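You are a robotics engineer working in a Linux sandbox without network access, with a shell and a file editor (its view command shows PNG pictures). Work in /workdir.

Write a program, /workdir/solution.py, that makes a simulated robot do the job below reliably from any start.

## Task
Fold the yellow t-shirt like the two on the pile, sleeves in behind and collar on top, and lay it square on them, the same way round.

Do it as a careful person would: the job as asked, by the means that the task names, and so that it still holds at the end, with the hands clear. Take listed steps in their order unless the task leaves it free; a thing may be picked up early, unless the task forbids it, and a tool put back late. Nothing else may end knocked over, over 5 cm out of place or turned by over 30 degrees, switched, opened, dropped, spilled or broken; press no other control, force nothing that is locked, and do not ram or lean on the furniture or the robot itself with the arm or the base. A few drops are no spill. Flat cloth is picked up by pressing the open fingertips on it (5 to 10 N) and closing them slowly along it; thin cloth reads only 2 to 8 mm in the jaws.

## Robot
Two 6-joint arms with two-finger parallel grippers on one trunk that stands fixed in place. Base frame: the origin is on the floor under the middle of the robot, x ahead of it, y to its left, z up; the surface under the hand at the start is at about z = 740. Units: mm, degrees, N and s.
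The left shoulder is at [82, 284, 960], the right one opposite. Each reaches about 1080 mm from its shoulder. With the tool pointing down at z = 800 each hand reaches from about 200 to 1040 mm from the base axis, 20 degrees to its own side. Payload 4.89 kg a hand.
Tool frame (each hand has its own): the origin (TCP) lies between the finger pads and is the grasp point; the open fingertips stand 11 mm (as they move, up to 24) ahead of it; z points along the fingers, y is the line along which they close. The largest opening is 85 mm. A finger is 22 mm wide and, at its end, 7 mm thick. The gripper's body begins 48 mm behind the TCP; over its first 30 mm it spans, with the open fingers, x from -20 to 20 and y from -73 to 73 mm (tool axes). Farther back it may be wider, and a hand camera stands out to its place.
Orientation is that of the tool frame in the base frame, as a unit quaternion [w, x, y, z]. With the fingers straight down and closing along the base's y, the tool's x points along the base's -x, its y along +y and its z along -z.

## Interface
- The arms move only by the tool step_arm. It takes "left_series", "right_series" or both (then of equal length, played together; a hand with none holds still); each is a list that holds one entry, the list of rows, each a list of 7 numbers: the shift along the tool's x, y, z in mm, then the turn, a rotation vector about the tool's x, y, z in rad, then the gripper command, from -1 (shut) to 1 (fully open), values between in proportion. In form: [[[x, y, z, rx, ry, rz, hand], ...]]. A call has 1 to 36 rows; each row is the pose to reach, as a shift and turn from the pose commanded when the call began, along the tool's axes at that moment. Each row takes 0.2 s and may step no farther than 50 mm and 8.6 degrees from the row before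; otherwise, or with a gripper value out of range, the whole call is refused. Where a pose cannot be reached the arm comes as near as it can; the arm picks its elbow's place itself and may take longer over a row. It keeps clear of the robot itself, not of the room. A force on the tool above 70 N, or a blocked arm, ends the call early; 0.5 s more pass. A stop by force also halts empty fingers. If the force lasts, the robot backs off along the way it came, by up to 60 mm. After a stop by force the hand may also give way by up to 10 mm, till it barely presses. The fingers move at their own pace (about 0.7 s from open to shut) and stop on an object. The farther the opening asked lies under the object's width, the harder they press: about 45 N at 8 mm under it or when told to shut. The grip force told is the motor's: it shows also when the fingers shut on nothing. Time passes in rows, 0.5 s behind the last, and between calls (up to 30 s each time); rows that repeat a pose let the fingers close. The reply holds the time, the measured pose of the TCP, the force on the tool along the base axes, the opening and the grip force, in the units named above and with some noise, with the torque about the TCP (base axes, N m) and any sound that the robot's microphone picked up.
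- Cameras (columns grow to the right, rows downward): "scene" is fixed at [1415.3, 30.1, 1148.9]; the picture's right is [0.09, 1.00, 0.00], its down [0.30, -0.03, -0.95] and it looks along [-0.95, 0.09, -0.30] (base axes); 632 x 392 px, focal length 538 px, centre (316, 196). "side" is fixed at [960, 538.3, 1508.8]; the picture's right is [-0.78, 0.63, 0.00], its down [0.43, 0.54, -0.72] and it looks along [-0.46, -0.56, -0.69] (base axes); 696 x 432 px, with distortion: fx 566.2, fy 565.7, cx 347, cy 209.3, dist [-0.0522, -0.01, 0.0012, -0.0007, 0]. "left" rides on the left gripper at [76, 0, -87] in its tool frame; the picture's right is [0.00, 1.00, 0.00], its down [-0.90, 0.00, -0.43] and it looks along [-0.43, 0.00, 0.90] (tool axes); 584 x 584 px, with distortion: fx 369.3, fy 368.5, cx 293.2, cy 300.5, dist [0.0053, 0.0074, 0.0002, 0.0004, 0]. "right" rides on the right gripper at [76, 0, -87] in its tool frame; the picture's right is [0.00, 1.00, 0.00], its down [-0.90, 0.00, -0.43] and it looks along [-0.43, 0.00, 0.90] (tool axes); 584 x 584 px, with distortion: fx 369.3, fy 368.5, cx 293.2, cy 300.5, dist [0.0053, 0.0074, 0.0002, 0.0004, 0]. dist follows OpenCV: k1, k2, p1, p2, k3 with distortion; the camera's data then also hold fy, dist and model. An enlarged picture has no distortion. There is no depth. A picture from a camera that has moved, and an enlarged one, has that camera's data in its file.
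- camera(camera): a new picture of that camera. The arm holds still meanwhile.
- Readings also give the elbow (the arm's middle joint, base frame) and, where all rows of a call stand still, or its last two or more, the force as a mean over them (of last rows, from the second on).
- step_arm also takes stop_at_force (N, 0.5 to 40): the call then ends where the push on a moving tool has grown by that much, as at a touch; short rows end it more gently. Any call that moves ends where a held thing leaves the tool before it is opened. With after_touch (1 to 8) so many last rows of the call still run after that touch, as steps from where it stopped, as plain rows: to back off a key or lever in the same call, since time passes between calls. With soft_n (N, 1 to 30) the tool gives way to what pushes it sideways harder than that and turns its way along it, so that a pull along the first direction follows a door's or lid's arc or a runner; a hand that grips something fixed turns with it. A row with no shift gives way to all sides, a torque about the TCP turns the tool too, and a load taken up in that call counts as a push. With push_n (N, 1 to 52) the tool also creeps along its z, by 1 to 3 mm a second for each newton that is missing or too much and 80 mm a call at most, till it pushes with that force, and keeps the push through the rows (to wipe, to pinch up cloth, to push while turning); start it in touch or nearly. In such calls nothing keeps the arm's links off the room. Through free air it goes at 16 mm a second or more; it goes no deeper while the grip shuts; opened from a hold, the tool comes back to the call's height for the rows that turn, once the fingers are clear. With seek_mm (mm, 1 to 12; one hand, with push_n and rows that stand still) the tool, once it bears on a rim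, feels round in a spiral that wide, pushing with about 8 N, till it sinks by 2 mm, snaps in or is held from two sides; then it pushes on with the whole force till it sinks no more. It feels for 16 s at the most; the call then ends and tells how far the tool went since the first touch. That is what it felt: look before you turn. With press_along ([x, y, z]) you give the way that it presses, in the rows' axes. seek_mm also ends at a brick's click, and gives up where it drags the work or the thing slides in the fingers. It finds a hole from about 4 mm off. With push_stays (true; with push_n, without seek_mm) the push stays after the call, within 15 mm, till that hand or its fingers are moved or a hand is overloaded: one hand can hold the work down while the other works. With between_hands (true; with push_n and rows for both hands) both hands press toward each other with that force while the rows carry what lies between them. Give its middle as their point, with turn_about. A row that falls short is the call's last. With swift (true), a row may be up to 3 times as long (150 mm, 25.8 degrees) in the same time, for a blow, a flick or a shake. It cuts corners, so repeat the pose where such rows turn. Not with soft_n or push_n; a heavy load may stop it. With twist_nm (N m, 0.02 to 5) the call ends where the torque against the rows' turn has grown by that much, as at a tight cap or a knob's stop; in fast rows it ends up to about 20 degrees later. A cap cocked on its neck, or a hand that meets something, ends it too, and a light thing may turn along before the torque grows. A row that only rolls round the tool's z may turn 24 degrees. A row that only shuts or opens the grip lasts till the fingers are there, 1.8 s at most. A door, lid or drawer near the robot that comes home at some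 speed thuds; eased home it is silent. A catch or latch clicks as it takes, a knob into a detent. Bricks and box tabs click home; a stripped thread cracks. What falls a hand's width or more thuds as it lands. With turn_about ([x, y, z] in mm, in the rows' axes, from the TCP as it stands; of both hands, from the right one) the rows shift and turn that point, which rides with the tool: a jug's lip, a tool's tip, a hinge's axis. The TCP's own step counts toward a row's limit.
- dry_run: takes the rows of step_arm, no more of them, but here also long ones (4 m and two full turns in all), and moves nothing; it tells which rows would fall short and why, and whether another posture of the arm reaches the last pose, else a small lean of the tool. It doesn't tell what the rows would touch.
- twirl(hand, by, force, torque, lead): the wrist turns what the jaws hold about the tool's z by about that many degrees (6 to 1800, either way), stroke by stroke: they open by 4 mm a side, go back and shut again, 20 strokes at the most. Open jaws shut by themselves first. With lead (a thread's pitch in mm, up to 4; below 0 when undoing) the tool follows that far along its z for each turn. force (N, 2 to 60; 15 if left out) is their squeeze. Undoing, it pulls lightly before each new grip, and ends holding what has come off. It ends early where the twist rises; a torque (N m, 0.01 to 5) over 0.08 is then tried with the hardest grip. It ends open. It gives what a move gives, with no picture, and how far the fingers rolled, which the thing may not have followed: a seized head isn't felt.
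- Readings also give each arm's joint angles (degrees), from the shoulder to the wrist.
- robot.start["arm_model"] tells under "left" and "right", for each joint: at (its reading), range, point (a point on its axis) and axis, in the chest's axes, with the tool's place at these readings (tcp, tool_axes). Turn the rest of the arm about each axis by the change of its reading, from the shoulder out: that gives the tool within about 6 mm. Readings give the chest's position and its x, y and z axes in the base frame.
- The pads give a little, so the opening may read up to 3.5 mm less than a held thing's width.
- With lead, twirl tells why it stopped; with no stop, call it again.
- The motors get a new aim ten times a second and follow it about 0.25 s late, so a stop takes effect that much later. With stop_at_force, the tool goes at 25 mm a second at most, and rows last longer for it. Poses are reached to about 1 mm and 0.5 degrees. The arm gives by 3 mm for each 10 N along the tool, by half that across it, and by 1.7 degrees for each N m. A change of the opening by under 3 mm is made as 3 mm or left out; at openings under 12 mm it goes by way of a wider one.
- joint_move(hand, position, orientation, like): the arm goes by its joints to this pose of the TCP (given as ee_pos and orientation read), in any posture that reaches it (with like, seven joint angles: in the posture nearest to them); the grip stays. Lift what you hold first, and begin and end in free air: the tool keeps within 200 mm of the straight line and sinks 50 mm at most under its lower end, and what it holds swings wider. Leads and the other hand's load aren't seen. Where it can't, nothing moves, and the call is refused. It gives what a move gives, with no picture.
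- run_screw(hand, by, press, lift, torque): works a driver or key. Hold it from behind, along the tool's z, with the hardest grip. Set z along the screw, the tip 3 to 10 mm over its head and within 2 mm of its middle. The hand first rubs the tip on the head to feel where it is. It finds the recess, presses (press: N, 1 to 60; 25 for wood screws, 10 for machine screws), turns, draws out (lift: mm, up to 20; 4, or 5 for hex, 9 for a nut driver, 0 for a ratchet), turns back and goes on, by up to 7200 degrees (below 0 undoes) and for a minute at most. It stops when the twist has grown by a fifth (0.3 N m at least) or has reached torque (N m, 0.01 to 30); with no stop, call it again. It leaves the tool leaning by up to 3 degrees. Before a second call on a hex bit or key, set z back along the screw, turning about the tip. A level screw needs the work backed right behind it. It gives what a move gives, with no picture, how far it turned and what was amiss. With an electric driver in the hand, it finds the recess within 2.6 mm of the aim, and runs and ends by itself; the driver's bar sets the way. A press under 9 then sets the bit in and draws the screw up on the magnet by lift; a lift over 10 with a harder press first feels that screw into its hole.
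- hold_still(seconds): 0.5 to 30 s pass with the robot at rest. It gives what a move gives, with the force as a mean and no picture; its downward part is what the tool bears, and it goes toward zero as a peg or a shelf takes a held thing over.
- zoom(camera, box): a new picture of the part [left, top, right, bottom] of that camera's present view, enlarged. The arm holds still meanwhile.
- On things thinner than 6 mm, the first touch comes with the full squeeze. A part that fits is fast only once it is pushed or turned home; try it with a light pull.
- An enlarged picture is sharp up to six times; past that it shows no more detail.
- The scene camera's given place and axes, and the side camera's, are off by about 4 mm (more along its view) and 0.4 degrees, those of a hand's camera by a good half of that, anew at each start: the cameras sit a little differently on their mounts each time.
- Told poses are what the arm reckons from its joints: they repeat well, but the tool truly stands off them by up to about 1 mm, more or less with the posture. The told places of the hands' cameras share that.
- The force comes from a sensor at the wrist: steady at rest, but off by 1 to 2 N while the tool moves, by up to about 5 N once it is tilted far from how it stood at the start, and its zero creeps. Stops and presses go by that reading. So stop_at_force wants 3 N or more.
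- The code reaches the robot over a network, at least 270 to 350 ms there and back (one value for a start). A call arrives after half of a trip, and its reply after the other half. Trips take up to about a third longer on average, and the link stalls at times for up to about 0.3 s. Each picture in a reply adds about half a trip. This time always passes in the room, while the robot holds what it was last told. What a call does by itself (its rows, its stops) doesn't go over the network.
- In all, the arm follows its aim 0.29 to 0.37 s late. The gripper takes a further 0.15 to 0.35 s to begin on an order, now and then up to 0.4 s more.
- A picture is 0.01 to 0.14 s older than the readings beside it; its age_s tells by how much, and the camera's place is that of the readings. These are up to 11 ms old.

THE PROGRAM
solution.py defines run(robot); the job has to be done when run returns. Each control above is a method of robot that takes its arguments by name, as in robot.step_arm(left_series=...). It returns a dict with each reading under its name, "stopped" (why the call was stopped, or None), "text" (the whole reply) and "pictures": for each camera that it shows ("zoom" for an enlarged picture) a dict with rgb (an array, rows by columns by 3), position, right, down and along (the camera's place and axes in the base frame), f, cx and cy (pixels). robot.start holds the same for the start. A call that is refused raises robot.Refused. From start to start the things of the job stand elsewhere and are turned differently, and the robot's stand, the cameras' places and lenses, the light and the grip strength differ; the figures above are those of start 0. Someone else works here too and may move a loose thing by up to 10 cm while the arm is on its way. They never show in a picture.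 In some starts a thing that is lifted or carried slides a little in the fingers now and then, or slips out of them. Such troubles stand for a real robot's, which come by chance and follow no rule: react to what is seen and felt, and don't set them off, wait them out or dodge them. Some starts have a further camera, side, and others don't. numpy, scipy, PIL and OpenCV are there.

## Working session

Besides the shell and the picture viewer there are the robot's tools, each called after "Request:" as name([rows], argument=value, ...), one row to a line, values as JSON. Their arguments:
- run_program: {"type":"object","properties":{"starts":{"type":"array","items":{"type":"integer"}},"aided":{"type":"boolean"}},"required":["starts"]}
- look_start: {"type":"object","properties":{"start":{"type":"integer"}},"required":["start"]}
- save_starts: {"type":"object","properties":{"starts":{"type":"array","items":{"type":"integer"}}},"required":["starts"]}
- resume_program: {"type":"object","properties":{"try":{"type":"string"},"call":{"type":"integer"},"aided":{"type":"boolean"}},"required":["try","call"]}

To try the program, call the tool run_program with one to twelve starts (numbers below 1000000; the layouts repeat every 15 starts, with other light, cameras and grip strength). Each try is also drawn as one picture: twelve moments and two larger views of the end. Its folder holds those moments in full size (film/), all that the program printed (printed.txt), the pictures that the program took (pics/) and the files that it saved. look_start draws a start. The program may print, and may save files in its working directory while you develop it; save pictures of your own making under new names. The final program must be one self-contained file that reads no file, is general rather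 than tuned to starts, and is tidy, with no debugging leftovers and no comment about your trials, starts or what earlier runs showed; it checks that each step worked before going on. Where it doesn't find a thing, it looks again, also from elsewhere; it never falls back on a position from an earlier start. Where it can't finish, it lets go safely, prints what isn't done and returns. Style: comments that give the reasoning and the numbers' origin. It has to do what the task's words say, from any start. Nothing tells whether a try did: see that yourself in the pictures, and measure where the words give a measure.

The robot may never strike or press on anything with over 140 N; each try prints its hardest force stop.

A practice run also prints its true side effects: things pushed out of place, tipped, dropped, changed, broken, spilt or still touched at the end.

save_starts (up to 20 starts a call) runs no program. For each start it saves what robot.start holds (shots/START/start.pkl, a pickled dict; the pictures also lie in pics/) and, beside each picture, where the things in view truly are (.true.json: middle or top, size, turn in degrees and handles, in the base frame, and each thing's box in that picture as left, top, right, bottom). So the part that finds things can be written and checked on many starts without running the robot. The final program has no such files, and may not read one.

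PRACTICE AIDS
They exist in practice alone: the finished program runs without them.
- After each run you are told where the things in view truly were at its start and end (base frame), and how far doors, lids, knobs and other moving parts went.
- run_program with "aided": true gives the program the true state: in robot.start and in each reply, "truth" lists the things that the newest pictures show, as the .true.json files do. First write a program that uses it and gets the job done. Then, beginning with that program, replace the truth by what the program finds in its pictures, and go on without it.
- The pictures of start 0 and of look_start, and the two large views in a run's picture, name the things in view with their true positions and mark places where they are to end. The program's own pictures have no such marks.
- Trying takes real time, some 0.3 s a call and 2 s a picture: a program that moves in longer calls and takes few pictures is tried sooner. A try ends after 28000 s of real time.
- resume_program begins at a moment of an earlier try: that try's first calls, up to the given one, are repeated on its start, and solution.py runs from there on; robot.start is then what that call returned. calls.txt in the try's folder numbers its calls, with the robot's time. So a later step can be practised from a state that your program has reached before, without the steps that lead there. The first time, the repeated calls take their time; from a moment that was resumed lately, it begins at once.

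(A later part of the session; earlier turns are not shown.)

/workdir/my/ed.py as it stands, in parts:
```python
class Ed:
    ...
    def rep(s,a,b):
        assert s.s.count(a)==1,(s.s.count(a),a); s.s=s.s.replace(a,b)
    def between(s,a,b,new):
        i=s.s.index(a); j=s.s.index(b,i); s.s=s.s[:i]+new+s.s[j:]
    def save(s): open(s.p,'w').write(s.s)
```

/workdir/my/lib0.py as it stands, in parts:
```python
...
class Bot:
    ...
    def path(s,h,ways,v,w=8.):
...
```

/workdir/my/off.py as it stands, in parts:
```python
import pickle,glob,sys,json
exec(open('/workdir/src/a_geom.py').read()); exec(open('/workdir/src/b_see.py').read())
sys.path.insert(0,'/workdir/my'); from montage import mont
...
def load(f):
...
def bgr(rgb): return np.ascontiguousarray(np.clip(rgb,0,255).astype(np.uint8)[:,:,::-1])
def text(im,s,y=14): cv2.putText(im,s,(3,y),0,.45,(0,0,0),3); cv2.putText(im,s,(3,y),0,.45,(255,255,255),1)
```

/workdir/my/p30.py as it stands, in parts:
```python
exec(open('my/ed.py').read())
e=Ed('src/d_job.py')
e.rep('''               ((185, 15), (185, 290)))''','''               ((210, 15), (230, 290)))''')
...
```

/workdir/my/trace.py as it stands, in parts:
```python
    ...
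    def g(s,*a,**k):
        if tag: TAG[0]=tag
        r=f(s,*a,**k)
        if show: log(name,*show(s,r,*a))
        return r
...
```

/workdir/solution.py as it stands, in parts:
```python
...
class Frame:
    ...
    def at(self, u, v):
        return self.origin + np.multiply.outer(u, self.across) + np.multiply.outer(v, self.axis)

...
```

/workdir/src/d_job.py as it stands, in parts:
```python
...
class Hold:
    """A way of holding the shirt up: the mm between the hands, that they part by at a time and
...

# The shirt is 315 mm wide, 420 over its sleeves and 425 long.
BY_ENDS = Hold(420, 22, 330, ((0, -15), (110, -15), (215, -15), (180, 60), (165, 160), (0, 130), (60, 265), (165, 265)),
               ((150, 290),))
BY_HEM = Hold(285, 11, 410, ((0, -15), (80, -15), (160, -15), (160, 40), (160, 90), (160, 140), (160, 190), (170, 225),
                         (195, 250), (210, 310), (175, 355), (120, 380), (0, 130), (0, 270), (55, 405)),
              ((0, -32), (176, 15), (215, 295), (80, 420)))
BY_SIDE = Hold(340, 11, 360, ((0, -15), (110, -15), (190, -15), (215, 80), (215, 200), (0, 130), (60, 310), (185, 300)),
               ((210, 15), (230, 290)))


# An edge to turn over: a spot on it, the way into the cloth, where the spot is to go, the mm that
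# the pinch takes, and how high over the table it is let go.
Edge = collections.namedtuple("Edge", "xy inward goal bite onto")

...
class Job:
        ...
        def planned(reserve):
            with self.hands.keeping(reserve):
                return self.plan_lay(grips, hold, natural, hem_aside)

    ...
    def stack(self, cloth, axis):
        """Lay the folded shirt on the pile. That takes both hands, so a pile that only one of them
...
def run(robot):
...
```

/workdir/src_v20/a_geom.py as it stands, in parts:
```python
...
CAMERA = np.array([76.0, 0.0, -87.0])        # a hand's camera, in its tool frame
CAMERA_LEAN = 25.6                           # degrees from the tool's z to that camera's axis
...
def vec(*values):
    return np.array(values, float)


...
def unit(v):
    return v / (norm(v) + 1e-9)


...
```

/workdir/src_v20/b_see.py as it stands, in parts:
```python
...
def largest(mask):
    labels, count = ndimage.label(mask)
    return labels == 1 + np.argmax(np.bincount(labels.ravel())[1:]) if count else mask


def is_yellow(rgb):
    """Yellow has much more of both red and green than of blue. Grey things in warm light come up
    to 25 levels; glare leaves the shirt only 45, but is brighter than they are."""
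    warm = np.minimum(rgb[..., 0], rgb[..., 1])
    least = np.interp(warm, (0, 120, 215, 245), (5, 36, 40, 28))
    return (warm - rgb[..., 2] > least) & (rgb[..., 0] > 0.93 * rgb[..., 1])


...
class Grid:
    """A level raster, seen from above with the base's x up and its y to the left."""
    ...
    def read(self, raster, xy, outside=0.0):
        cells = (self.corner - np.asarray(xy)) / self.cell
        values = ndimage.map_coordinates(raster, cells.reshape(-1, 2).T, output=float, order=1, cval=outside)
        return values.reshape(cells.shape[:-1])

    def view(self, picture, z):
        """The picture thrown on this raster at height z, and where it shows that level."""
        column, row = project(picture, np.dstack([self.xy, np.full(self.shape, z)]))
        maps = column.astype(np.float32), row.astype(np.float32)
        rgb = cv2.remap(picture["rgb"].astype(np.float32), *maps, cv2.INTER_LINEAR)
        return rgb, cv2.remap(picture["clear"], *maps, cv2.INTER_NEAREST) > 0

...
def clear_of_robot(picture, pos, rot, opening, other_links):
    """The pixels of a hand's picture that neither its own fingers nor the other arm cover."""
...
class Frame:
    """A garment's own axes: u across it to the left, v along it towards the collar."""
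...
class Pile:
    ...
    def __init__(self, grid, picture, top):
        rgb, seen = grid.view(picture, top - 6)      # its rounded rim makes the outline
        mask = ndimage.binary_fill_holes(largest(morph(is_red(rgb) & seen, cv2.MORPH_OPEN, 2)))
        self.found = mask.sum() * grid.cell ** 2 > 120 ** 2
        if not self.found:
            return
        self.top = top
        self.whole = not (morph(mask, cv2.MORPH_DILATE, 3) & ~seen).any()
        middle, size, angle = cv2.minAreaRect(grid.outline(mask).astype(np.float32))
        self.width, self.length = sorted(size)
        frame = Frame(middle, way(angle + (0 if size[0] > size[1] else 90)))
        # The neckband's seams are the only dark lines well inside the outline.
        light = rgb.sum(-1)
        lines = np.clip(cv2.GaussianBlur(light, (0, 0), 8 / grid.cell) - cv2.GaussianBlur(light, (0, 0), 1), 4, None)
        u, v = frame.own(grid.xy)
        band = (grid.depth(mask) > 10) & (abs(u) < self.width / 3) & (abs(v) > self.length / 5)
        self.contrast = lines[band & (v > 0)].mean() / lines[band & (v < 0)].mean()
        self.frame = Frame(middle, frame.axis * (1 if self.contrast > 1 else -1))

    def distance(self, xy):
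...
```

View /workdir/my/v.png

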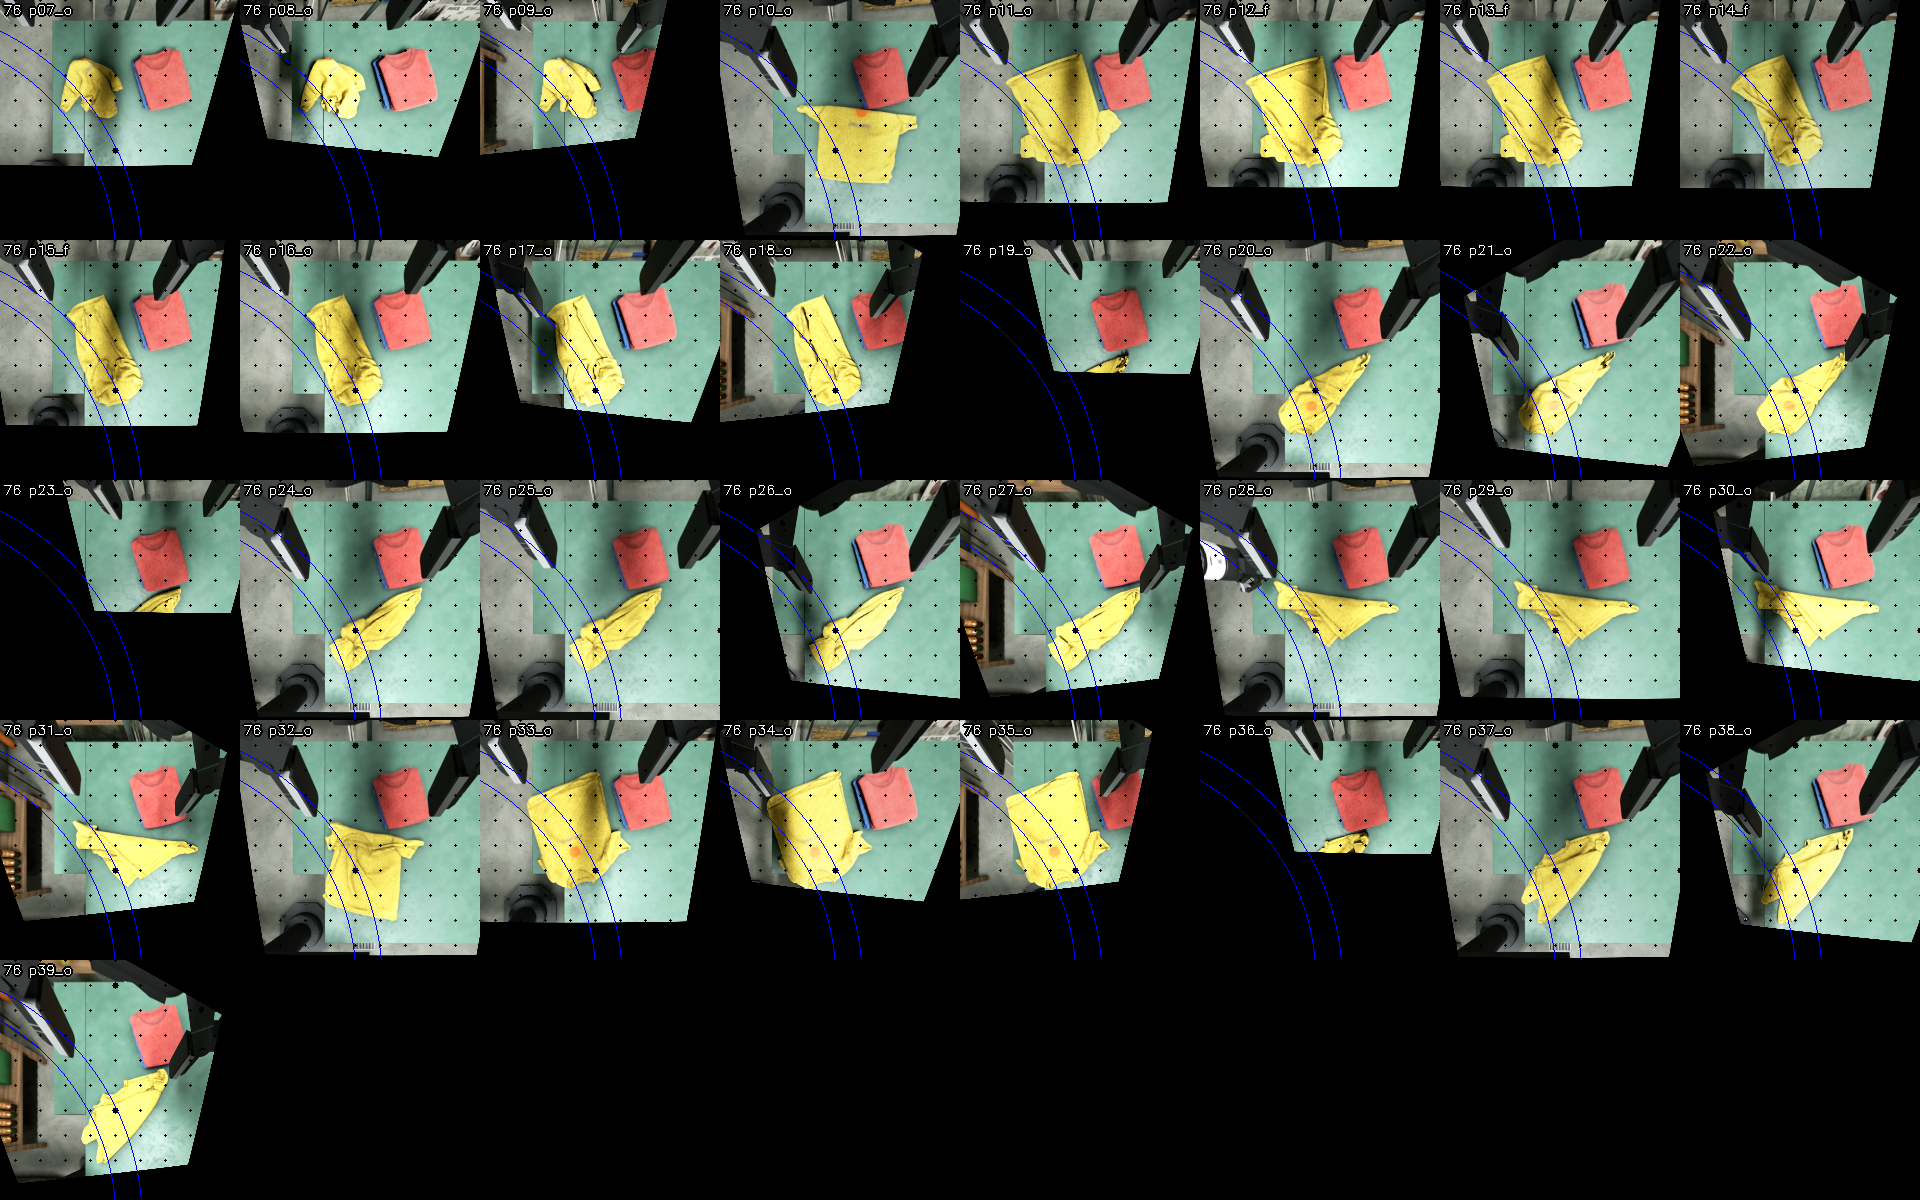

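```bash
cd /workdir; cat > my/p31.py <<'EOF'
exec(open('my/ed.py').read())
e=Ed('src/a_geom.py')
e.s='''"""Folds the yellow t-shirt like the two on the pile and lays it square on them.

1. Survey: the hands' cameras map the table, the shirt and the pile, and the fingers feel their heights.
2. Open out: both hands lift the shirt, pull it taut and lay it down, until it is flat on its front.
3. Fold: both sides with their sleeves go onto the back, and then the hem up to the shoulders.
4. Stack: lifted by the shoulders and laid down over its fold, it comes onto the pile collar up.
   A pile that only one hand reaches is slid nearer for this, and back to its place afterwards.
5. Check: it is measured against the pile, and taken off and folded afresh if it isn't neat.

Each step ends with a look, from which the next one is planned. Units are mm, degrees and N.
"""

'''+e.s
e.save()
e=Ed('src/b_see.py')
e.rep('''        self.contrast = lines[band & (v > 0)].mean() / lines[band & (v < 0)].mean()
        self.frame = Frame(middle, frame.axis * (1 if self.contrast > 1 else -1))
''','''        ahead = lines[band & (v > 0)].mean() > lines[band & (v < 0)].mean()
        self.frame = Frame(middle, frame.axis if ahead else -frame.axis)
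''')
e.save()
e=Ed('src/d_job.py')
e.between('# The shirt is 315 mm wide','# An edge to turn over','''# The shirt is 315 mm wide, 420 over its sleeves and 425 long.
BY_ENDS = Hold(420, 22, 330,
               cloth=((0, -15), (110, -15), (215, -15), (180, 60), (165, 160), (0, 130), (60, 265), (165, 265)),
               fingers=((150, 290),))
BY_HEM = Hold(285, 11, 410,
              cloth=((0, -15), (80, -15), (160, -15), (160, 40), (160, 90), (160, 140), (160, 190), (170, 225),
                     (195, 250), (210, 310), (175, 355), (120, 380), (0, 130), (0, 270), (55, 405)),
              fingers=((0, -32), (176, 15), (215, 295), (80, 420)))
BY_SIDE = Hold(340, 11, 360,
               cloth=((0, -15), (110, -15), (190, -15), (215, 80), (215, 200), (0, 130), (60, 310), (185, 300)),
               fingers=((210, 15), (230, 290)))

''')
e.save()
EOF
python my/p31.py; grep -n "contrast" my/*.py | cut -c1-120 | head; my/mk.sh; awk 'length>125{print FILENAME":"FNR": "length}' solution.py | wc -l; awk 'length>130{print FNR": "$0}' solution.py; python -m pyflakes solution.py 2>&1 | head -3; cat my/f2.sh; (python my/d28.py 0,2,3,4,5,7,8 > my/o1.txt 2>&1 & python my/d28.py 9,10,11,12,13,14 > my/o2.txt 2>&1; wait); cat my/o1.txt my/o2.txt | cut -c1-150
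```

```text
my/e7.py:52:        job.survey(); log('pile',job.pile.frame.origin,bearing(job.pile.frame.axis),job.pile.width,job.pile.
my/p31.py:18:e.rep('''        self.contrast = lines[band & (v > 0)].mean() / lines[band & (v < 0)].mean()
my/p31.py:19:        self.frame = Frame(middle, frame.axis * (1 if self.contrast > 1 else -1))
11
1722:         left, middle, right = ([cloth.run(frame.at(u + shift, 0), frame.axis) for shift in range(-20, 21, 10)] for u in (50, 0, -50))
python3.13: No module named pyflakes
#!/bin/bash
cd /workdir; sed 's#/tmp/fk#/tmp/fk2#g' my/fake.py > my/fake2.py
F='^==\|^plan_lay\|^push_pile\|^stack\|^fault\|GIVE\|MISH\|Error'
(timeout 560 python my/fake.py $1 2>&1 | grep "$F" | cut -c1-100 > /tmp/o1) & (timeout 560 python my/fake2.py $2 2>&1 | grep "$F" | cut -c1-100 > /tmp/o2); wait
cat /tmp/o1 /tmp/o2 | sed 's/plan_lay \(.\) \([0-9]*\) \[[^]]*\]/\1\2/; s/push_pile /P/; s/^fault.*/ok/; s/\.0//g' | tr '\n' ' ' | sed 's/== /\n/g'; echo
0 far/up ['S20 [660, -190] 0 spin 40 ', 'H20 [680, 100] 50 spin -40 '] 19
0 near/down ['S20 [660, -210] 10 spin -90 ', 'H20 [680, 100] 50 spin -50 '] 8
2 far/up ['S20 [590, -340] 0 spin 50 ', 'H20 [630, -80] 40 spin -50 '] 19
2 near/down ['S20 [590, -340] 0 spin -80 ', 'H20 [630, -80] 40 spin -50 '] 8
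3 far/up ['S20 [690, -410] 5 spin 50 ', 'H20 [740, -190] 45 spin -50 '] 12
3 near/down ['S20 [690, -400] 10 spin -80 ', 'H20 [740, -190] 45 spin -55 '] 7
4 far/up ['S20 [660, -460] 0 spin 50 ', 'H20 [730, -220] 40 spin -50 '] 14
4 near/down ['S10 [660, -430] 5 spin -75 ', 'H20 [730, -220] 40 spin -55 '] 10
5 far/up ['S20 [620, -340] 5 spin 45 ', 'H20 [630, 40] 50 spin -45 '] 25
5 near/down ['S20 [610, -250] 15 spin -75 ', 'H20 [630, 40] 50 spin -55 '] 7
7 far/up ['S20 [600, -80] 10 spin -40 ', 'H20 [620, -240] -40 spin 40 '] 16
7 near/down ['S20 [300, 60] 170 spin 90 ', 'H20 [620, -240] -40 spin 60 '] 11
8 far/up ['S20 [640, -430] 0 spin 50 ', 'H20 [710, -180] 40 spin -50 '] 14
8 near/down ['S20 [640, -430] 0 spin -90 ', 'H20 [710, -180] 40 spin -50 '] 7
9 far/up ['S20 [670, -440] 5 spin 60 ', 'H20 [730, -250] 35 spin -60 '] 17
9 near/down ['S20 [670, -440] 5 spin -75 ', 'H20 [730, -250] 35 spin -60 '] 10
10 far/up ['S20 [590, -320] 5 spin 55 ', 'H20 [630, 20] 45 spin -50 '] 19
10 near/down ['S20 [590, -320] 5 spin -75 ', 'H20 [630, 20] 45 spin -50 '] 8
11 far/up ['S20 [580, -300] 5 spin 55 ', 'H20 [620, 20] 40 spin -55 '] 18
11 near/down ['S20 [580, -250] 10 spin -70 ', 'H20 [620, 20] 40 spin -60 '] 7
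12 far/up ['S20 [630, -410] 0 spin 45 ', 'H20 [670, -120] 45 spin -45 '] 24
12 near/down ['S20 [630, -410] 0 spin -90 ', 'H20 [670, -120] 45 spin -45 '] 7
13 far/up ['S20 [590, 10] 0 spin -45 ', 'H20 [610, -260] -45 spin 45 '] 24
13 near/down ['S20 [290, -30] 180 spin 80 ', 'H20 [610, -260] -45 spin 45 '] 11
14 far/up ['S20 [600, -310] 5 spin 55 ', 'H20 [650, 10] 40 spin -55 '] 19
14 near/down ['S20 [590, -270] 10 spin -90 ', 'H20 [650, 10] 40 spin -60 '] 7
```

```bash
cd /workdir; cat > my/p32.py <<'EOF'
exec(open('my/ed.py').read())
e=Ed('src/d_job.py')
e.rep('''        left, middle, right = ([cloth.run(frame.at(u + shift, 0), frame.axis) for shift in range(-20, 21, 10)] for u in (50, 0, -50))
''','''        left, middle, right = ([cloth.run(frame.at(u + shift, 0), frame.axis) for shift in range(-20, 21, 10)]
                               for u in (50, 0, -50))
''')
e.save()
EOF
python my/p32.py; my/mk.sh e0; my/f2.sh 0,2,3,4,5,7 8,9,10,11,12,13,14 | cut -c1-200; my/mk.sh; python - <<'EOF'
import ast,sys
src=open('/workdir/solution.py').read(); t=ast.parse(src)
defs=[n.name for n in ast.walk(t) if isinstance(n,(ast.FunctionDef,ast.ClassDef))]
import re
print([d for d in defs if len(re.findall(r'\b'+d+r'\b',src))<2])
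names=[x.id for n in t.body if isinstance(n,ast.Assign) for tt in n.targets for x in ast.walk(tt) if isinstance(x,ast.Name)]
print([d for d in names if len(re.findall(r'\b'+d+r'\b',src))<2], len(src.splitlines()))
EOF
```

```text
start 0 sim 198 cpu 10.2 E20 ([340, -210], 190, (0, 0)) H20 ([680, 100], 50, (0, 0)) stack ok 
start 2 sim 238 cpu 11 E20 ([290, -300], 170, (0, 0)) H20 ([630, -80], 40, (0, 0)) P[60, -0] P[-0, 200] stack P[-60, -200] ok 
start 3 sim 249 cpu 9.5 E20 ([330, -400], 180, (0, 0)) H20 ([740, -190], 45, (0, 0)) P[75, 29] P[-108, 280] stack P[30, -303] ok 
start 4 sim 253 cpu 11 E20 ([320, -440], 170, (0, 0)) H20 ([730, -220], 40, (0, 0)) P[60, 2] P[-13, 360] stack P[-47, -362] ok 
start 5 sim 229 cpu 10.4 E20 ([320, -370], 180, (0, 180)) H20 ([630, 40], 50, (0, 0)) P[8, 83] stack P[-9, -82] ok 
start 7 sim 206 cpu 8 E20 ([400, -290], 170, (180, 0)) H20 ([620, -240], -40, (0, 0)) stack ok 
start 8 sim 256 cpu 9.9 E20 ([320, -380], 180, (0, 0)) H20 ([710, -180], 40, (0, 0)) P[77, 290] P[-58, 15] stack P[-23, -304] ok 
start 9 sim 255 cpu 14.5 E20 ([350, -420], 170, (0, 0)) H20 ([730, -250], 35, (0, 0)) P[20, 0] P[0, 360] stack P[-20, -360] ok 
start 10 sim 208 cpu 19.5 E20 None E10 ([280, -200], 170, (0, 0)) H20 ([640, 10], 40, (0, 0)) stack ok 
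start 11 sim 199 cpu 8.6 E20 ([290, -170], 170, (0, 0)) H20 ([620, 20], 40, (0, 0)) stack ok 
start 12 sim 265 cpu 11.4 E20 ([320, -350], 180, (0, 0)) H20 ([670, -120], 45, (0, 0)) P[-98, -219] P[-274, 122] stack P[98, 219] P[273, -122] ok 
start 13 sim 203 cpu 8 E20 ([330, -270], 190, (0, 0)) H20 ([610, -260], -45, (0, 0)) stack ok 
start 14 sim 204 cpu 8.5 E20 ([430, -140], 210, (0, 0)) H20 ([650, 10], 40, (0, 0)) stack ok 
[]
[] 1790
```

Request:
run_program(starts=[120,122,123,124,125,127,128,129,130,131,132,133], aided=false)

```text
start 120: the program ran to its end; ended at 680 s after 259 calls; force stops 0; side effects: none; picture: runs/023_start120/film.png
truly, at the start (base frame, mm): yellow t-shirt middle [801.0, 66.0, 762.0], its own corners (two of the hem, then the upper outer ends) [[767.0, 85.0, 742.0], [749.0, 69.0, 742.0], [782.0, -23.0, 741.0], [730.0, 183.0, 743.0]], the middle of its top edge [817.0, 114.0, 741.0], 27% lying open; folded red t-shirt middle [839.0, -186.0, 771.0], turned -93.0 degrees; folded blue t-shirt middle [849.0, -187.0, 750.0], turned -96.0 degrees
truly, at the end (base frame, mm): yellow t-shirt middle [827.0, -188.0, 794.0], its own corners (two of the hem, then the upper outer ends) [[928.0, -135.0, 811.0], [921.0, -241.0, 814.0], [853.0, -243.0, 792.0], [853.0, -145.0, 791.0]], the middle of its top edge [919.0, -201.0, 787.0], 28% lying open; folded red t-shirt middle [838.0, -186.0, 771.0], turned -93.0 degrees; folded blue t-shirt middle [849.0, -187.0, 750.0], turned -96.0 degrees
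Not neat yet: its collar has fallen back
The yellow t-shirt lies folded on the pile.

start 122: the program ran to its end; ended at 1969 s after 714 calls; force stops 0; side effects: none; picture: runs/023_start122/film.png
truly, at the start (base frame, mm): yellow t-shirt middle [703.0, -82.0, 762.0], its own corners (two of the hem, then the upper outer ends) [[664.0, -74.0, 742.0], [652.0, -95.0, 741.0], [710.0, -173.0, 741.0], [601.0, 9.0, 743.0]], the middle of its top edge [704.0, -32.0, 741.0], 27% lying open; folded red t-shirt middle [740.0, -361.0, 771.0], turned -90.0 degrees; folded blue t-shirt middle [750.0, -358.0, 750.0], turned -92.0 degrees
truly, at the end (base frame, mm): yellow t-shirt middle [733.0, -349.0, 795.0], its own corners (two of the hem, then the upper outer ends) [[818.0, -297.0, 807.0], [818.0, -408.0, 808.0], [746.0, -382.0, 792.0], [747.0, -362.0, 789.0]], the middle of its top edge [824.0, -366.0, 813.0], 27% lying open; folded red t-shirt middle [747.0, -354.0, 771.0], turned -94.0 degrees; folded blue t-shirt middle [754.0, -354.0, 750.0], turned -94.0 degrees
Not neat yet: it is creased
Not neat yet: it is creased
The yellow t-shirt lies folded on the pile.

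start 123: the program ran to its end; ended at 1962 s after 729 calls; force stops 0; side effects: none; picture: runs/023_start123/film.png
truly, at the start (base frame, mm): yellow t-shirt middle [844.0, -177.0, 762.0], its own corners (two of the hem, then the upper outer ends) [[804.0, -176.0, 742.0], [796.0, -198.0, 741.0], [867.0, -265.0, 741.0], [727.0, -105.0, 743.0]], the middle of its top edge [836.0, -127.0, 741.0], 27% lying open; folded red t-shirt middle [880.0, -485.0, 771.0], turned -69.0 degrees; folded blue t-shirt middle [888.0, -476.0, 750.0], turned -72.0 degrees
truly, at the end (base frame, mm): yellow t-shirt middle [885.0, -482.0, 794.0], its own corners (two of the hem, then the upper outer ends) [[948.0, -405.0, 811.0], [993.0, -500.0, 792.0], [951.0, -550.0, 791.0], [906.0, -486.0, 787.0]], the middle of its top edge [948.0, -468.0, 810.0], 29% lying open; folded red t-shirt middle [900.0, -467.0, 771.0], turned -69.0 degrees; folded blue t-shirt middle [909.0, -464.0, 750.0], turned -71.0 degrees
Not neat yet: its edges are off the pile's
Not neat yet: it is creased
Not done: the yellow t-shirt is not neatly on the pile; it is not the size of the others

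start 124: the program ran to its end; ended at 368 s after 133 calls; force stops 0; side effects: none; picture: runs/023_start124/film.png
truly, at the start (base frame, mm): yellow t-shirt middle [794.0, -222.0, 762.0], its own corners (two of the hem, then the upper outer ends) [[755.0, -216.0, 742.0], [744.0, -237.0, 741.0], [807.0, -311.0, 741.0], [686.0, -137.0, 742.0]], the middle of its top edge [791.0, -171.0, 741.0], 28% lying open; folded red t-shirt middle [828.0, -521.0, 771.0], turned -88.0 degrees
truly, at the end (base frame, mm): yellow t-shirt middle [823.0, -521.0, 795.0], its own corners (two of the hem, then the upper outer ends) [[919.0, -456.0, 802.0], [916.0, -563.0, 814.0], [834.0, -471.0, 804.0], [835.0, -465.0, 792.0]], the middle of its top edge [921.0, -537.0, 810.0], 27% lying open; folded red t-shirt middle [839.0, -519.0, 771.0], turned -88.0 degrees; folded blue t-shirt middle [847.0, -516.0, 750.0], turned -90.0 degrees
The yellow t-shirt lies folded on the pile.

start 125: the program ran to its end; ended at 711 s after 273 calls; force stops 3, the hardest at 70 N; side effects: none; picture: runs/023_start125/film.png
truly, at the start (base frame, mm): yellow t-shirt middle [708.0, 26.0, 762.0], its own corners (two of the hem, then the upper outer ends) [[669.0, 34.0, 742.0], [657.0, 13.0, 742.0], [715.0, -65.0, 741.0], [607.0, 117.0, 743.0]], the middle of its top edge [709.0, 76.0, 741.0], 27% lying open; folded red t-shirt middle [791.0, -253.0, 771.0], turned -112.0 degrees; folded blue t-shirt middle [800.0, -249.0, 750.0], turned -114.0 degrees
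truly, at the end (base frame, mm): yellow t-shirt middle [773.0, -256.0, 794.0], its own corners (two of the hem, then the upper outer ends) [[885.0, -272.0, 807.0], [808.0, -345.0, 793.0], [774.0, -313.0, 791.0], [802.0, -220.0, 791.0]], the middle of its top edge [858.0, -300.0, 795.0], 27% lying open; folded red t-shirt middle [785.0, -260.0, 771.0], turned -119.0 degrees; folded blue t-shirt middle [787.0, -254.0, 750.0], turned -119.0 degrees
The yellow t-shirt lies folded on the pile.

start 127: the program ran to its end; ended at 454 s after 175 calls; force stops 0; side effects: none; picture: runs/023_start127/film.png
truly, at the start (base frame, mm): yellow t-shirt middle [733.0, 359.0, 762.0], its own corners (two of the hem, then the upper outer ends) [[696.0, 372.0, 742.0], [682.0, 352.0, 741.0], [731.0, 268.0, 741.0], [647.0, 466.0, 734.0]], the middle of its top edge [739.0, 409.0, 741.0], 27% lying open; folded red t-shirt middle [784.0, 62.0, 771.0], turned -79.0 degrees; folded blue t-shirt middle [795.0, 74.0, 750.0], turned -82.0 degrees
truly, at the end (base frame, mm): yellow t-shirt middle [764.0, 63.0, 794.0], its own corners (two of the hem, then the upper outer ends) [[846.0, 125.0, 791.0], [856.0, 43.0, 790.0], [786.0, 53.0, 786.0], [790.0, 116.0, 797.0]], the middle of its top edge [866.0, 108.0, 794.0], 29% lying open; folded red t-shirt middle [784.0, 62.0, 771.0], turned -79.0 degrees; folded blue t-shirt middle [795.0, 74.0, 750.0], turned -82.0 degrees
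The yellow t-shirt lies folded on the pile.

start 128: the program ran to its end; ended at 1913 s after 696 calls; force stops 1, the hardest at 70 N; side effects: none; picture: runs/023_start128/film.png
truly, at the start (base frame, mm): yellow t-shirt middle [842.0, -170.0, 762.0], its own corners (two of the hem, then the upper outer ends) [[802.0, -172.0, 742.0], [796.0, -195.0, 741.0], [871.0, -256.0, 741.0], [721.0, -106.0, 743.0]], the middle of its top edge [830.0, -121.0, 741.0], 27% lying open; folded red t-shirt middle [807.0, -482.0, 771.0], turned -105.0 degrees; folded blue t-shirt middle [817.0, -482.0, 750.0], turned -107.0 degrees
truly, at the end (base frame, mm): yellow t-shirt middle [562.0, -396.0, 748.0], its own corners (two of the hem, then the upper outer ends) [[676.0, -431.0, 752.0], [681.0, -214.0, 755.0], [384.0, -212.0, 744.0], [608.0, -600.0, 764.0]], the middle of its top edge [572.0, -359.0, 754.0], 55% lying open; folded red t-shirt middle [807.0, -489.0, 771.0], turned -112.0 degrees; folded blue t-shirt middle [813.0, -486.0, 750.0], turned -112.0 degrees
Not neat yet: stopped in row 5 (right hand): the held thing left the tool; the commanded pose is now the measured one
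Not done: the yellow t-shirt is not neatly on the pile; the shirt could not be laid out flat

start 129: the program ran to its end; ended at 330 s after 122 calls; force stops 0; side effects: none; picture: runs/023_start129/film.png
truly, at the start (base frame, mm): yellow t-shirt middle [836.0, -206.0, 762.0], its own corners (two of the hem, then the upper outer ends) [[798.0, -200.0, 742.0], [786.0, -221.0, 742.0], [847.0, -296.0, 741.0], [731.0, -119.0, 743.0]], the middle of its top edge [835.0, -156.0, 741.0], 27% lying open; folded red t-shirt middle [894.0, -497.0, 771.0], turned -78.0 degrees
truly, at the end (base frame, mm): yellow t-shirt middle [888.0, -502.0, 795.0], its own corners (two of the hem, then the upper outer ends) [[967.0, -439.0, 811.0], [991.0, -520.0, 799.0], [906.0, -558.0, 790.0], [886.0, -466.0, 792.0]], the middle of its top edge [975.0, -464.0, 808.0], 26% lying open; folded red t-shirt middle [899.0, -495.0, 771.0], turned -77.0 degrees; folded blue t-shirt middle [908.0, -485.0, 750.0], turned -79.0 degrees
The yellow t-shirt lies folded on the pile.

start 130: the program ran to its end; ended at 644 s after 251 calls; force stops 0; side effects: none; picture: runs/023_start130/film.png
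truly, at the start (base frame, mm): yellow t-shirt middle [743.0, 20.0, 766.0], its own corners (two of the hem, then the upper outer ends) [[707.0, 34.0, 742.0], [694.0, 14.0, 742.0], [750.0, -66.0, 741.0], [648.0, 110.0, 741.0]], the middle of its top edge [748.0, 75.0, 741.0], 24% lying open; folded red t-shirt middle [766.0, -286.0, 771.0], turned -95.0 degrees; folded blue t-shirt middle [776.0, -287.0, 750.0], turned -97.0 degrees
truly, at the end (base frame, mm): yellow t-shirt middle [758.0, -283.0, 794.0], its own corners (two of the hem, then the upper outer ends) [[867.0, -248.0, 795.0], [865.0, -333.0, 801.0], [794.0, -320.0, 800.0], [759.0, -234.0, 792.0]], the middle of its top edge [851.0, -294.0, 790.0], 27% lying open; folded red t-shirt middle [766.0, -285.0, 771.0], turned -94.0 degrees; folded blue t-shirt middle [776.0, -287.0, 750.0], turned -97.0 degrees
Not neat yet: its fold is crooked
The yellow t-shirt lies folded on the pile.

start 131: the program ran to its end; ended at 469 s after 178 calls; force stops 0; side effects: none; picture: runs/023_start131/film.png
truly, at the start (base frame, mm): yellow t-shirt middle [736.0, 29.0, 766.0], its own corners (two of the hem, then the upper outer ends) [[699.0, 38.0, 742.0], [688.0, 17.0, 742.0], [753.0, -56.0, 741.0], [631.0, 106.0, 741.0]], the middle of its top edge [735.0, 83.0, 741.0], 24% lying open; folded red t-shirt middle [746.0, -256.0, 771.0], turned -82.0 degrees; folded blue t-shirt middle [757.0, -245.0, 750.0], turned -84.0 degrees
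truly, at the end (base frame, mm): yellow t-shirt middle [726.0, -258.0, 796.0], its own corners (two of the hem, then the upper outer ends) [[836.0, -204.0, 795.0], [838.0, -298.0, 806.0], [755.0, -276.0, 808.0], [739.0, -228.0, 786.0]], the middle of its top edge [819.0, -267.0, 800.0], 27% lying open; folded red t-shirt middle [746.0, -256.0, 771.0], turned -82.0 degrees; folded blue t-shirt middle [757.0, -245.0, 750.0], turned -84.0 degrees
The yellow t-shirt lies folded on the pile.

start 132: the program ran to its end; ended at 1903 s after 686 calls; force stops 1, the hardest at 70 N; side effects: none; picture: runs/023_start132/film.png
truly, at the start (base frame, mm): yellow t-shirt middle [759.0, -105.0, 762.0], its own corners (two of the hem, then the upper outer ends) [[720.0, -97.0, 742.0], [708.0, -118.0, 742.0], [766.0, -196.0, 741.0], [658.0, -13.0, 743.0]], the middle of its top edge [760.0, -55.0, 741.0], 27% lying open; folded red t-shirt middle [807.0, -430.0, 771.0], turned -114.0 degrees; folded blue t-shirt middle [817.0, -425.0, 750.0], turned -116.0 degrees
truly, at the end (base frame, mm): yellow t-shirt middle [692.0, -262.0, 754.0], its own corners (two of the hem, then the upper outer ends) [[629.0, -322.0, 757.0], [726.0, -343.0, 770.0], [704.0, -275.0, 765.0], [683.0, -289.0, 768.0]], the middle of its top edge [648.0, -373.0, 744.0], 28% lying open; folded red t-shirt middle [818.0, -439.0, 771.0], turned -112.0 degrees; folded blue t-shirt middle [820.0, -435.0, 750.0], turned -112.0 degrees
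Not neat yet: the folded shirt could not be picked up
Not done: the yellow t-shirt is not neatly on the pile; the folded shirt could not be picked up

start 133: the program ran to its end; ended at 1074 s after 416 calls; force stops 2, the hardest at 70 N; side effects: none; picture: runs/023_start133/film.png
truly, at the start (base frame, mm): yellow t-shirt middle [696.0, 330.0, 762.0], its own corners (two of the hem, then the upper outer ends) [[660.0, 346.0, 742.0], [644.0, 329.0, 742.0], [685.0, 240.0, 741.0], [615.0, 440.0, 743.0]], the middle of its top edge [707.0, 379.0, 741.0], 27% lying open; folded red t-shirt middle [749.0, 60.0, 771.0], turned -64.0 degrees; folded blue t-shirt middle [756.0, 66.0, 750.0], turned -67.0 degrees
truly, at the end (base frame, mm): yellow t-shirt middle [724.0, 51.0, 794.0], its own corners (two of the hem, then the upper outer ends) [[775.0, 131.0, 789.0], [830.0, 36.0, 794.0], [719.0, 91.0, 801.0], [720.0, 106.0, 793.0]], the middle of its top edge [829.0, 87.0, 783.0], 29% lying open; folded red t-shirt middle [749.0, 60.0, 771.0], turned -64.0 degrees; folded blue t-shirt middle [756.0, 66.0, 750.0], turned -67.0 degrees
Not neat yet: it is creased
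The yellow t-shirt lies folded on the pile.
```

```bash
cd /workdir; ls runs/023_start128/pics | head -5; ls runs/023_start128/pics | wc -l; cat runs/023_start128/pics/$(ls runs/023_start128/pics | grep json | sed -n 9p) | tr -d ' \n' | cut -c1-600; echo; head -30 runs/023_start128/calls.txt | cut -c1-160; ls runs/023_start128/film; cat my/off.py
```

```text
000_left.json
000_left.png
000_right.json
000_right.png
000_scene.json
212
{"position":[763.3,-479.3,1158.7],"right":[0.0001,0.9999,-0.0097],"down":[0.9497,0.003,0.3133],"along":[0.3133,-0.0092,-0.9496],"f":369.3,"cx":293.2,"cy":300.5,"fy":368.5,"dist":[0.0053,0.0074,0.0002,0.0004,0],"model":"radial","age_s":0.033}

1 2.1 s step_arm
2 3.5 s hold_still
3 3.8 s camera
4 4.3 s camera
5 6.6 s step_arm
6 7.9 s hold_still
7 8.3 s camera
8 8.8 s camera
9 12.5 s step_arm
10 13.9 s hold_still
11 14.3 s camera
12 16.9 s step_arm
13 19.4 s step_arm
14 21.0 s step_arm
15 22.9 s step_arm
16 24.3 s hold_still
17 24.6 s camera
18 28.1 s step_arm
19 30.7 s step_arm
20 32.3 s step_arm
21 35.8 s step_arm
22 37.1 s hold_still
23 37.5 s camera
24 40.6 s step_arm
25 41.9 s hold_still
26 42.3 s camera
27 44.7 s step_arm
28 46.1 s hold_still
29 46.5 s camera
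30 59.0 s step_arm
00_0s.png
01_59s.png
02_91s.png
03_161s.png
04_267s.png
05_450s.png
06_616s.png
07_897s.png
08_1113s.png
09_1376s.png
10_1613s.png
11_1913s.png
import pickle,glob,sys,json
exec(open('/workdir/src/a_geom.py').read()); exec(open('/workdir/src/b_see.py').read())
sys.path.insert(0,'/workdir/my'); from montage import mont
ST=pickle.load(open('/workdir/shots/0/start.pkl','rb'))
ARMS={h:Arm(ST['arm_model'][h],np.array(ST['chest position'])) for h in HANDS}
def qR(q): return Rotation.from_quat(np.roll(q,-1)).as_matrix()
def prep(p,r,h=None):
    if h is None: h=min(HANDS,key=lambda h:norm(np.array(r[h+'_ee_pos'])-p['position']))
    o=HANDS[h=='left']
    p['clear']=clear_of_robot(p,np.array(r[h+'_ee_pos']),qR(r[h+'_orientation']),r[h+'_grip_width'],ARMS[o].solve(np.array(r[o+'_ee_pos']),qR(r[o+'_orientation']))[0]); return p
def load(f):
    d=pickle.load(open(f,'rb')); p=d['pic']; p['rgb']=cv2.imdecode(p['rgb'],1)
    if p.get('clear') is None:
        if 'left_ee_pos' in d.get('read',{}): prep(p,d['read'])
        else:
            L=np.radians(CAMERA_LEAN); y=p['right']; z=np.cos(L)*p['along']-np.sin(L)*p['down']; z=unit(z); x=np.cross(y,z); R=np.stack([x,y,z],1)
            p['clear']=clear_of_robot(p,p['position']-R@CAMERA,R,85,{})
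    elif p['clear'].ndim==1: p['clear']=cv2.imdecode(p['clear'],0)
    return p,d.get('truth'),d
def px(g,xy): return tuple(int(round(v)) for v in ((g.corner-xy)/g.cell)[::-1])
def bgr(rgb): return np.ascontiguousarray(np.clip(rgb,0,255).astype(np.uint8)[:,:,::-1])
def text(im,s,y=14): cv2.putText(im,s,(3,y),0,.45,(0,0,0),3); cv2.putText(im,s,(3,y),0,.45,(255,255,255),1)
```

```bash
cd /workdir; ls runs/023_start128/pics | grep png | sed -n 5,22p | tr '\n' ' '; cat > my/u.py <<'EOF'
exec(open('/workdir/my/off.py').read()); import re,os
def pics(run,s):
    return [f for f in sorted(glob.glob(f'/workdir/runs/{run}_start{s}/pics/*.png')) if not os.path.basename(f).startswith('000')]
def uload(f):
    p={k:(np.array(v) if isinstance(v,list) else v) for k,v in json.load(open(f[:-4]+'.json')).items()}
    p['rgb']=cv2.imread(f)[...,::-1].copy()
    L=np.radians(CAMERA_LEAN); y=p['right']; z=unit(np.cos(L)*p['along']-np.sin(L)*p['down']); R=np.stack([np.cross(y,z),y,z],1)
    p['clear']=clear_of_robot(p,p['position']-R@CAMERA,R,85,{}); return p
def calls(run,s):
    return [(int(a),float(b),c) for a,b,c in re.findall(r'^(\d+) ([\d.]+) s (\w+)',open(f'/workdir/runs/{run}_start{s}/calls.txt').read(),re.M)]
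def grid_out(ims,cols):
    ims=ims+[ims[0]*0]*(-len(ims)%cols); cv2.imwrite('/workdir/my/v.png',np.vstack([np.hstack(ims[i:i+cols]) for i in range(0,len(ims),cols)]))
EOF
cat > my/u1.py <<'EOF'
"""u1.py RUN start first last cols size cx cy half : top-down views of unaided pictures"""
exec(open('/workdir/my/u.py').read())
run,s=sys.argv[1:3]; a,b,cols,size=map(int,sys.argv[3:7]); c=vec(*map(float,sys.argv[7:9])); half=float(sys.argv[9]); ims=[]
cam=[x for x in calls(run,s) if x[2]=='camera']
for k,f in enumerate(pics(run,s)):
    if not a<=k<=b: continue
    p=uload(f); g=Grid(c,half,2*half/size); im=bgr(g.view(p,745.)[0].astype('u1'))[:size,:size].copy()
    text(im,f'{k} #{cam[k][0]} {cam[k][1]:.0f}s'); ims.append(im)
grid_out(ims,cols)
EOF
cat > my/u2.py <<'EOF'
"""last picture of each start, top-down at pile height"""
exec(open('/workdir/my/u.py').read())
run=sys.argv[1]; ims=[]
for s in sys.argv[2].split(','):
    s,_,k=s.partition(':'); p=uload(pics(run,s)[int(k or -1)]); g=Grid(p['position'][:2],500,4.); rgb,seen=g.view(p,795.)
    m=largest(is_yellow(rgb)&seen); c=g.xy[m].mean(0); g=Grid(c,170,0.75); im=bgr(g.view(p,795.)[0].astype('u1'))[:450,:450].copy(); text(im,s+' '+k); ims.append(im)
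grid_out(ims,int(sys.argv[3]))
EOF
python my/u2.py 023 120,122,123,124,125,127,129,130,131,133 4
```

```text
003_left.png 004_right.png 008_left.png 009_right.png 013_right.png 020_right.png 029_right.png 033_left.png 036_right.png 073_right.png 091_right.png 098_right.png 104_right.png 112_right.png 120_right.png 123_right.png 132_right.png 140_right.png 
```

View /workdir/my/v.png

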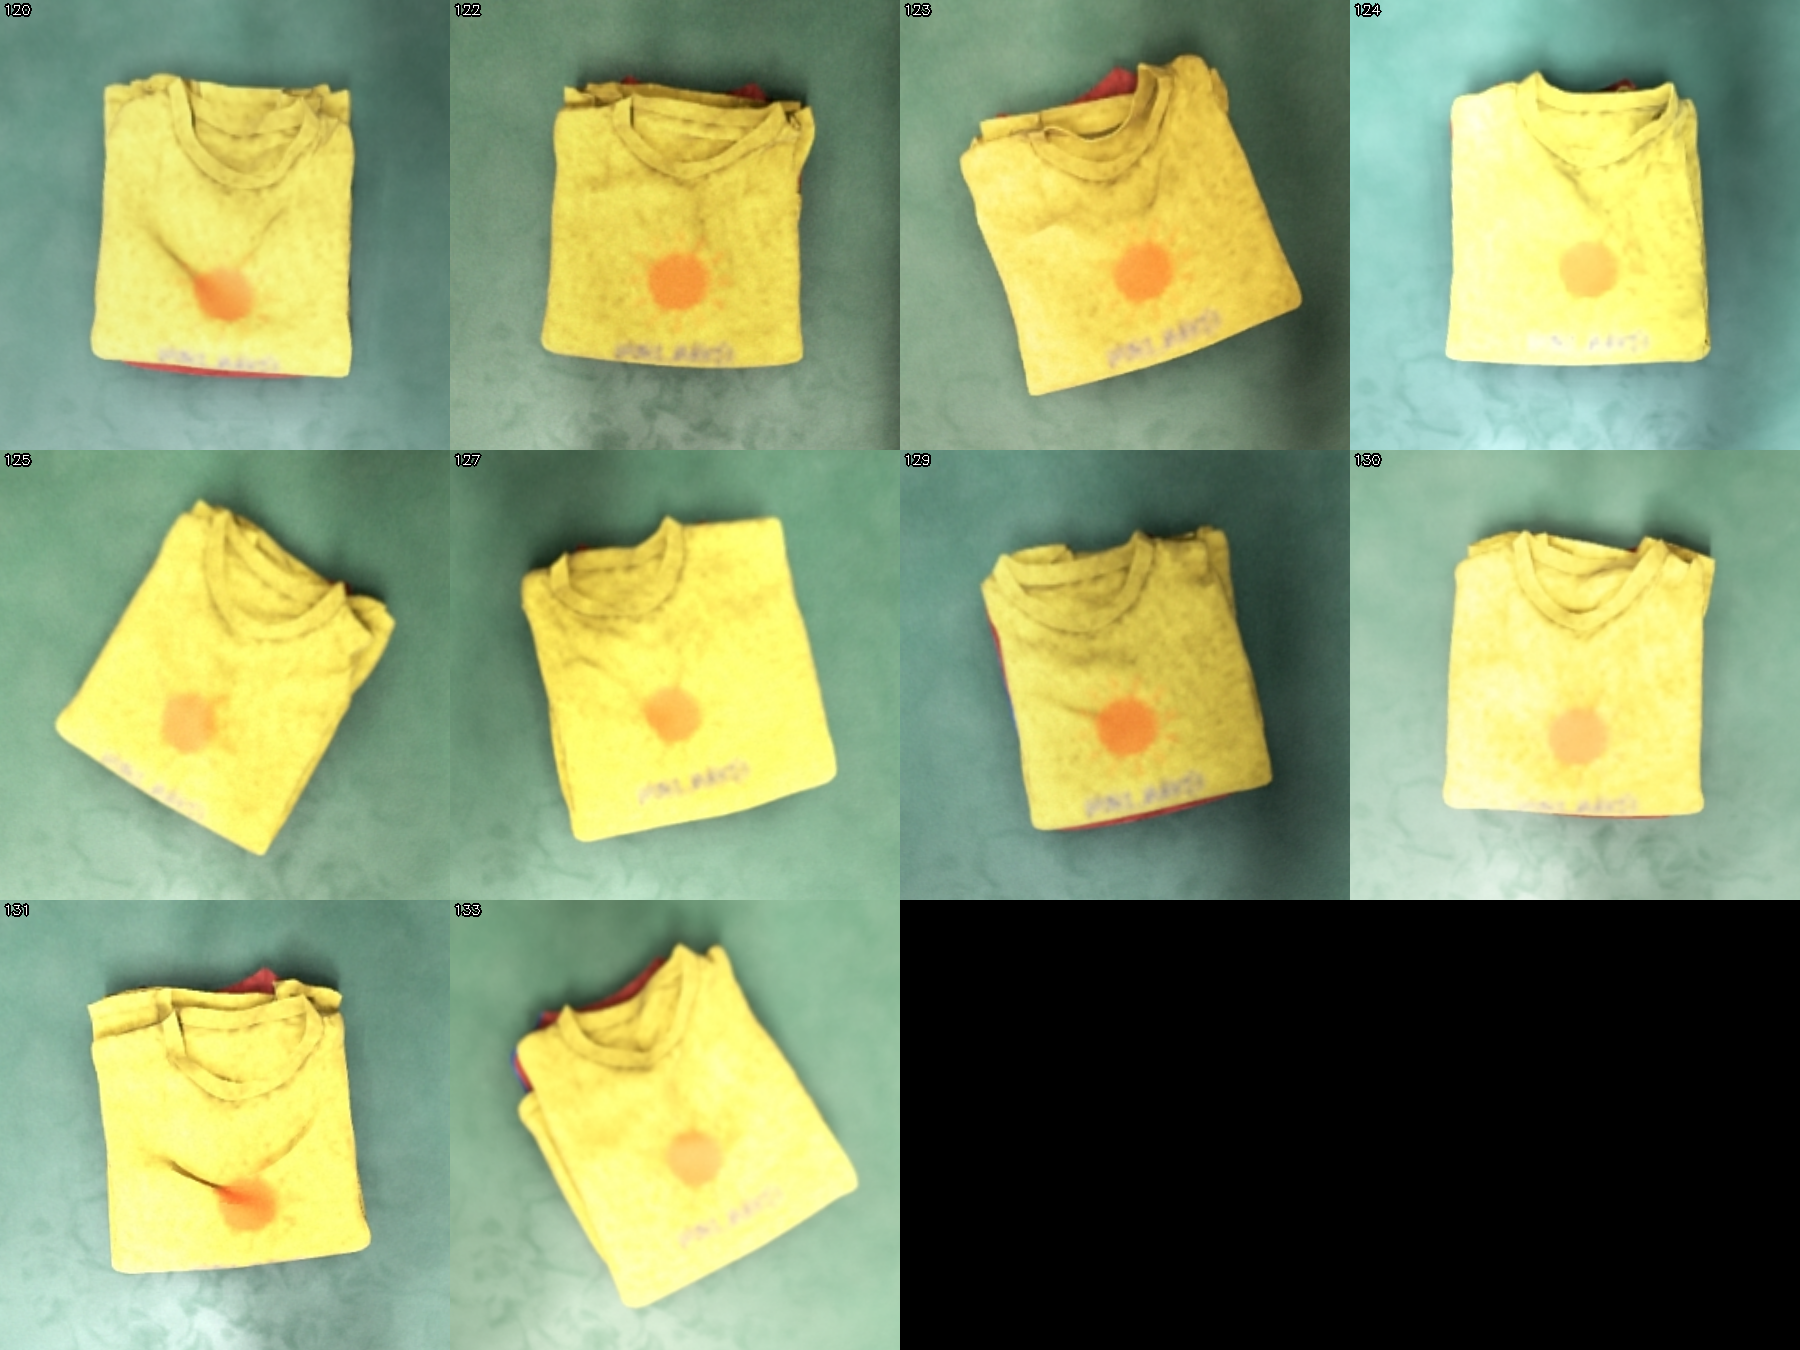

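```bash
cd /workdir; python my/u1.py 023 128 6 101 12 160 620 -330 450
```

```text
(no output)
```

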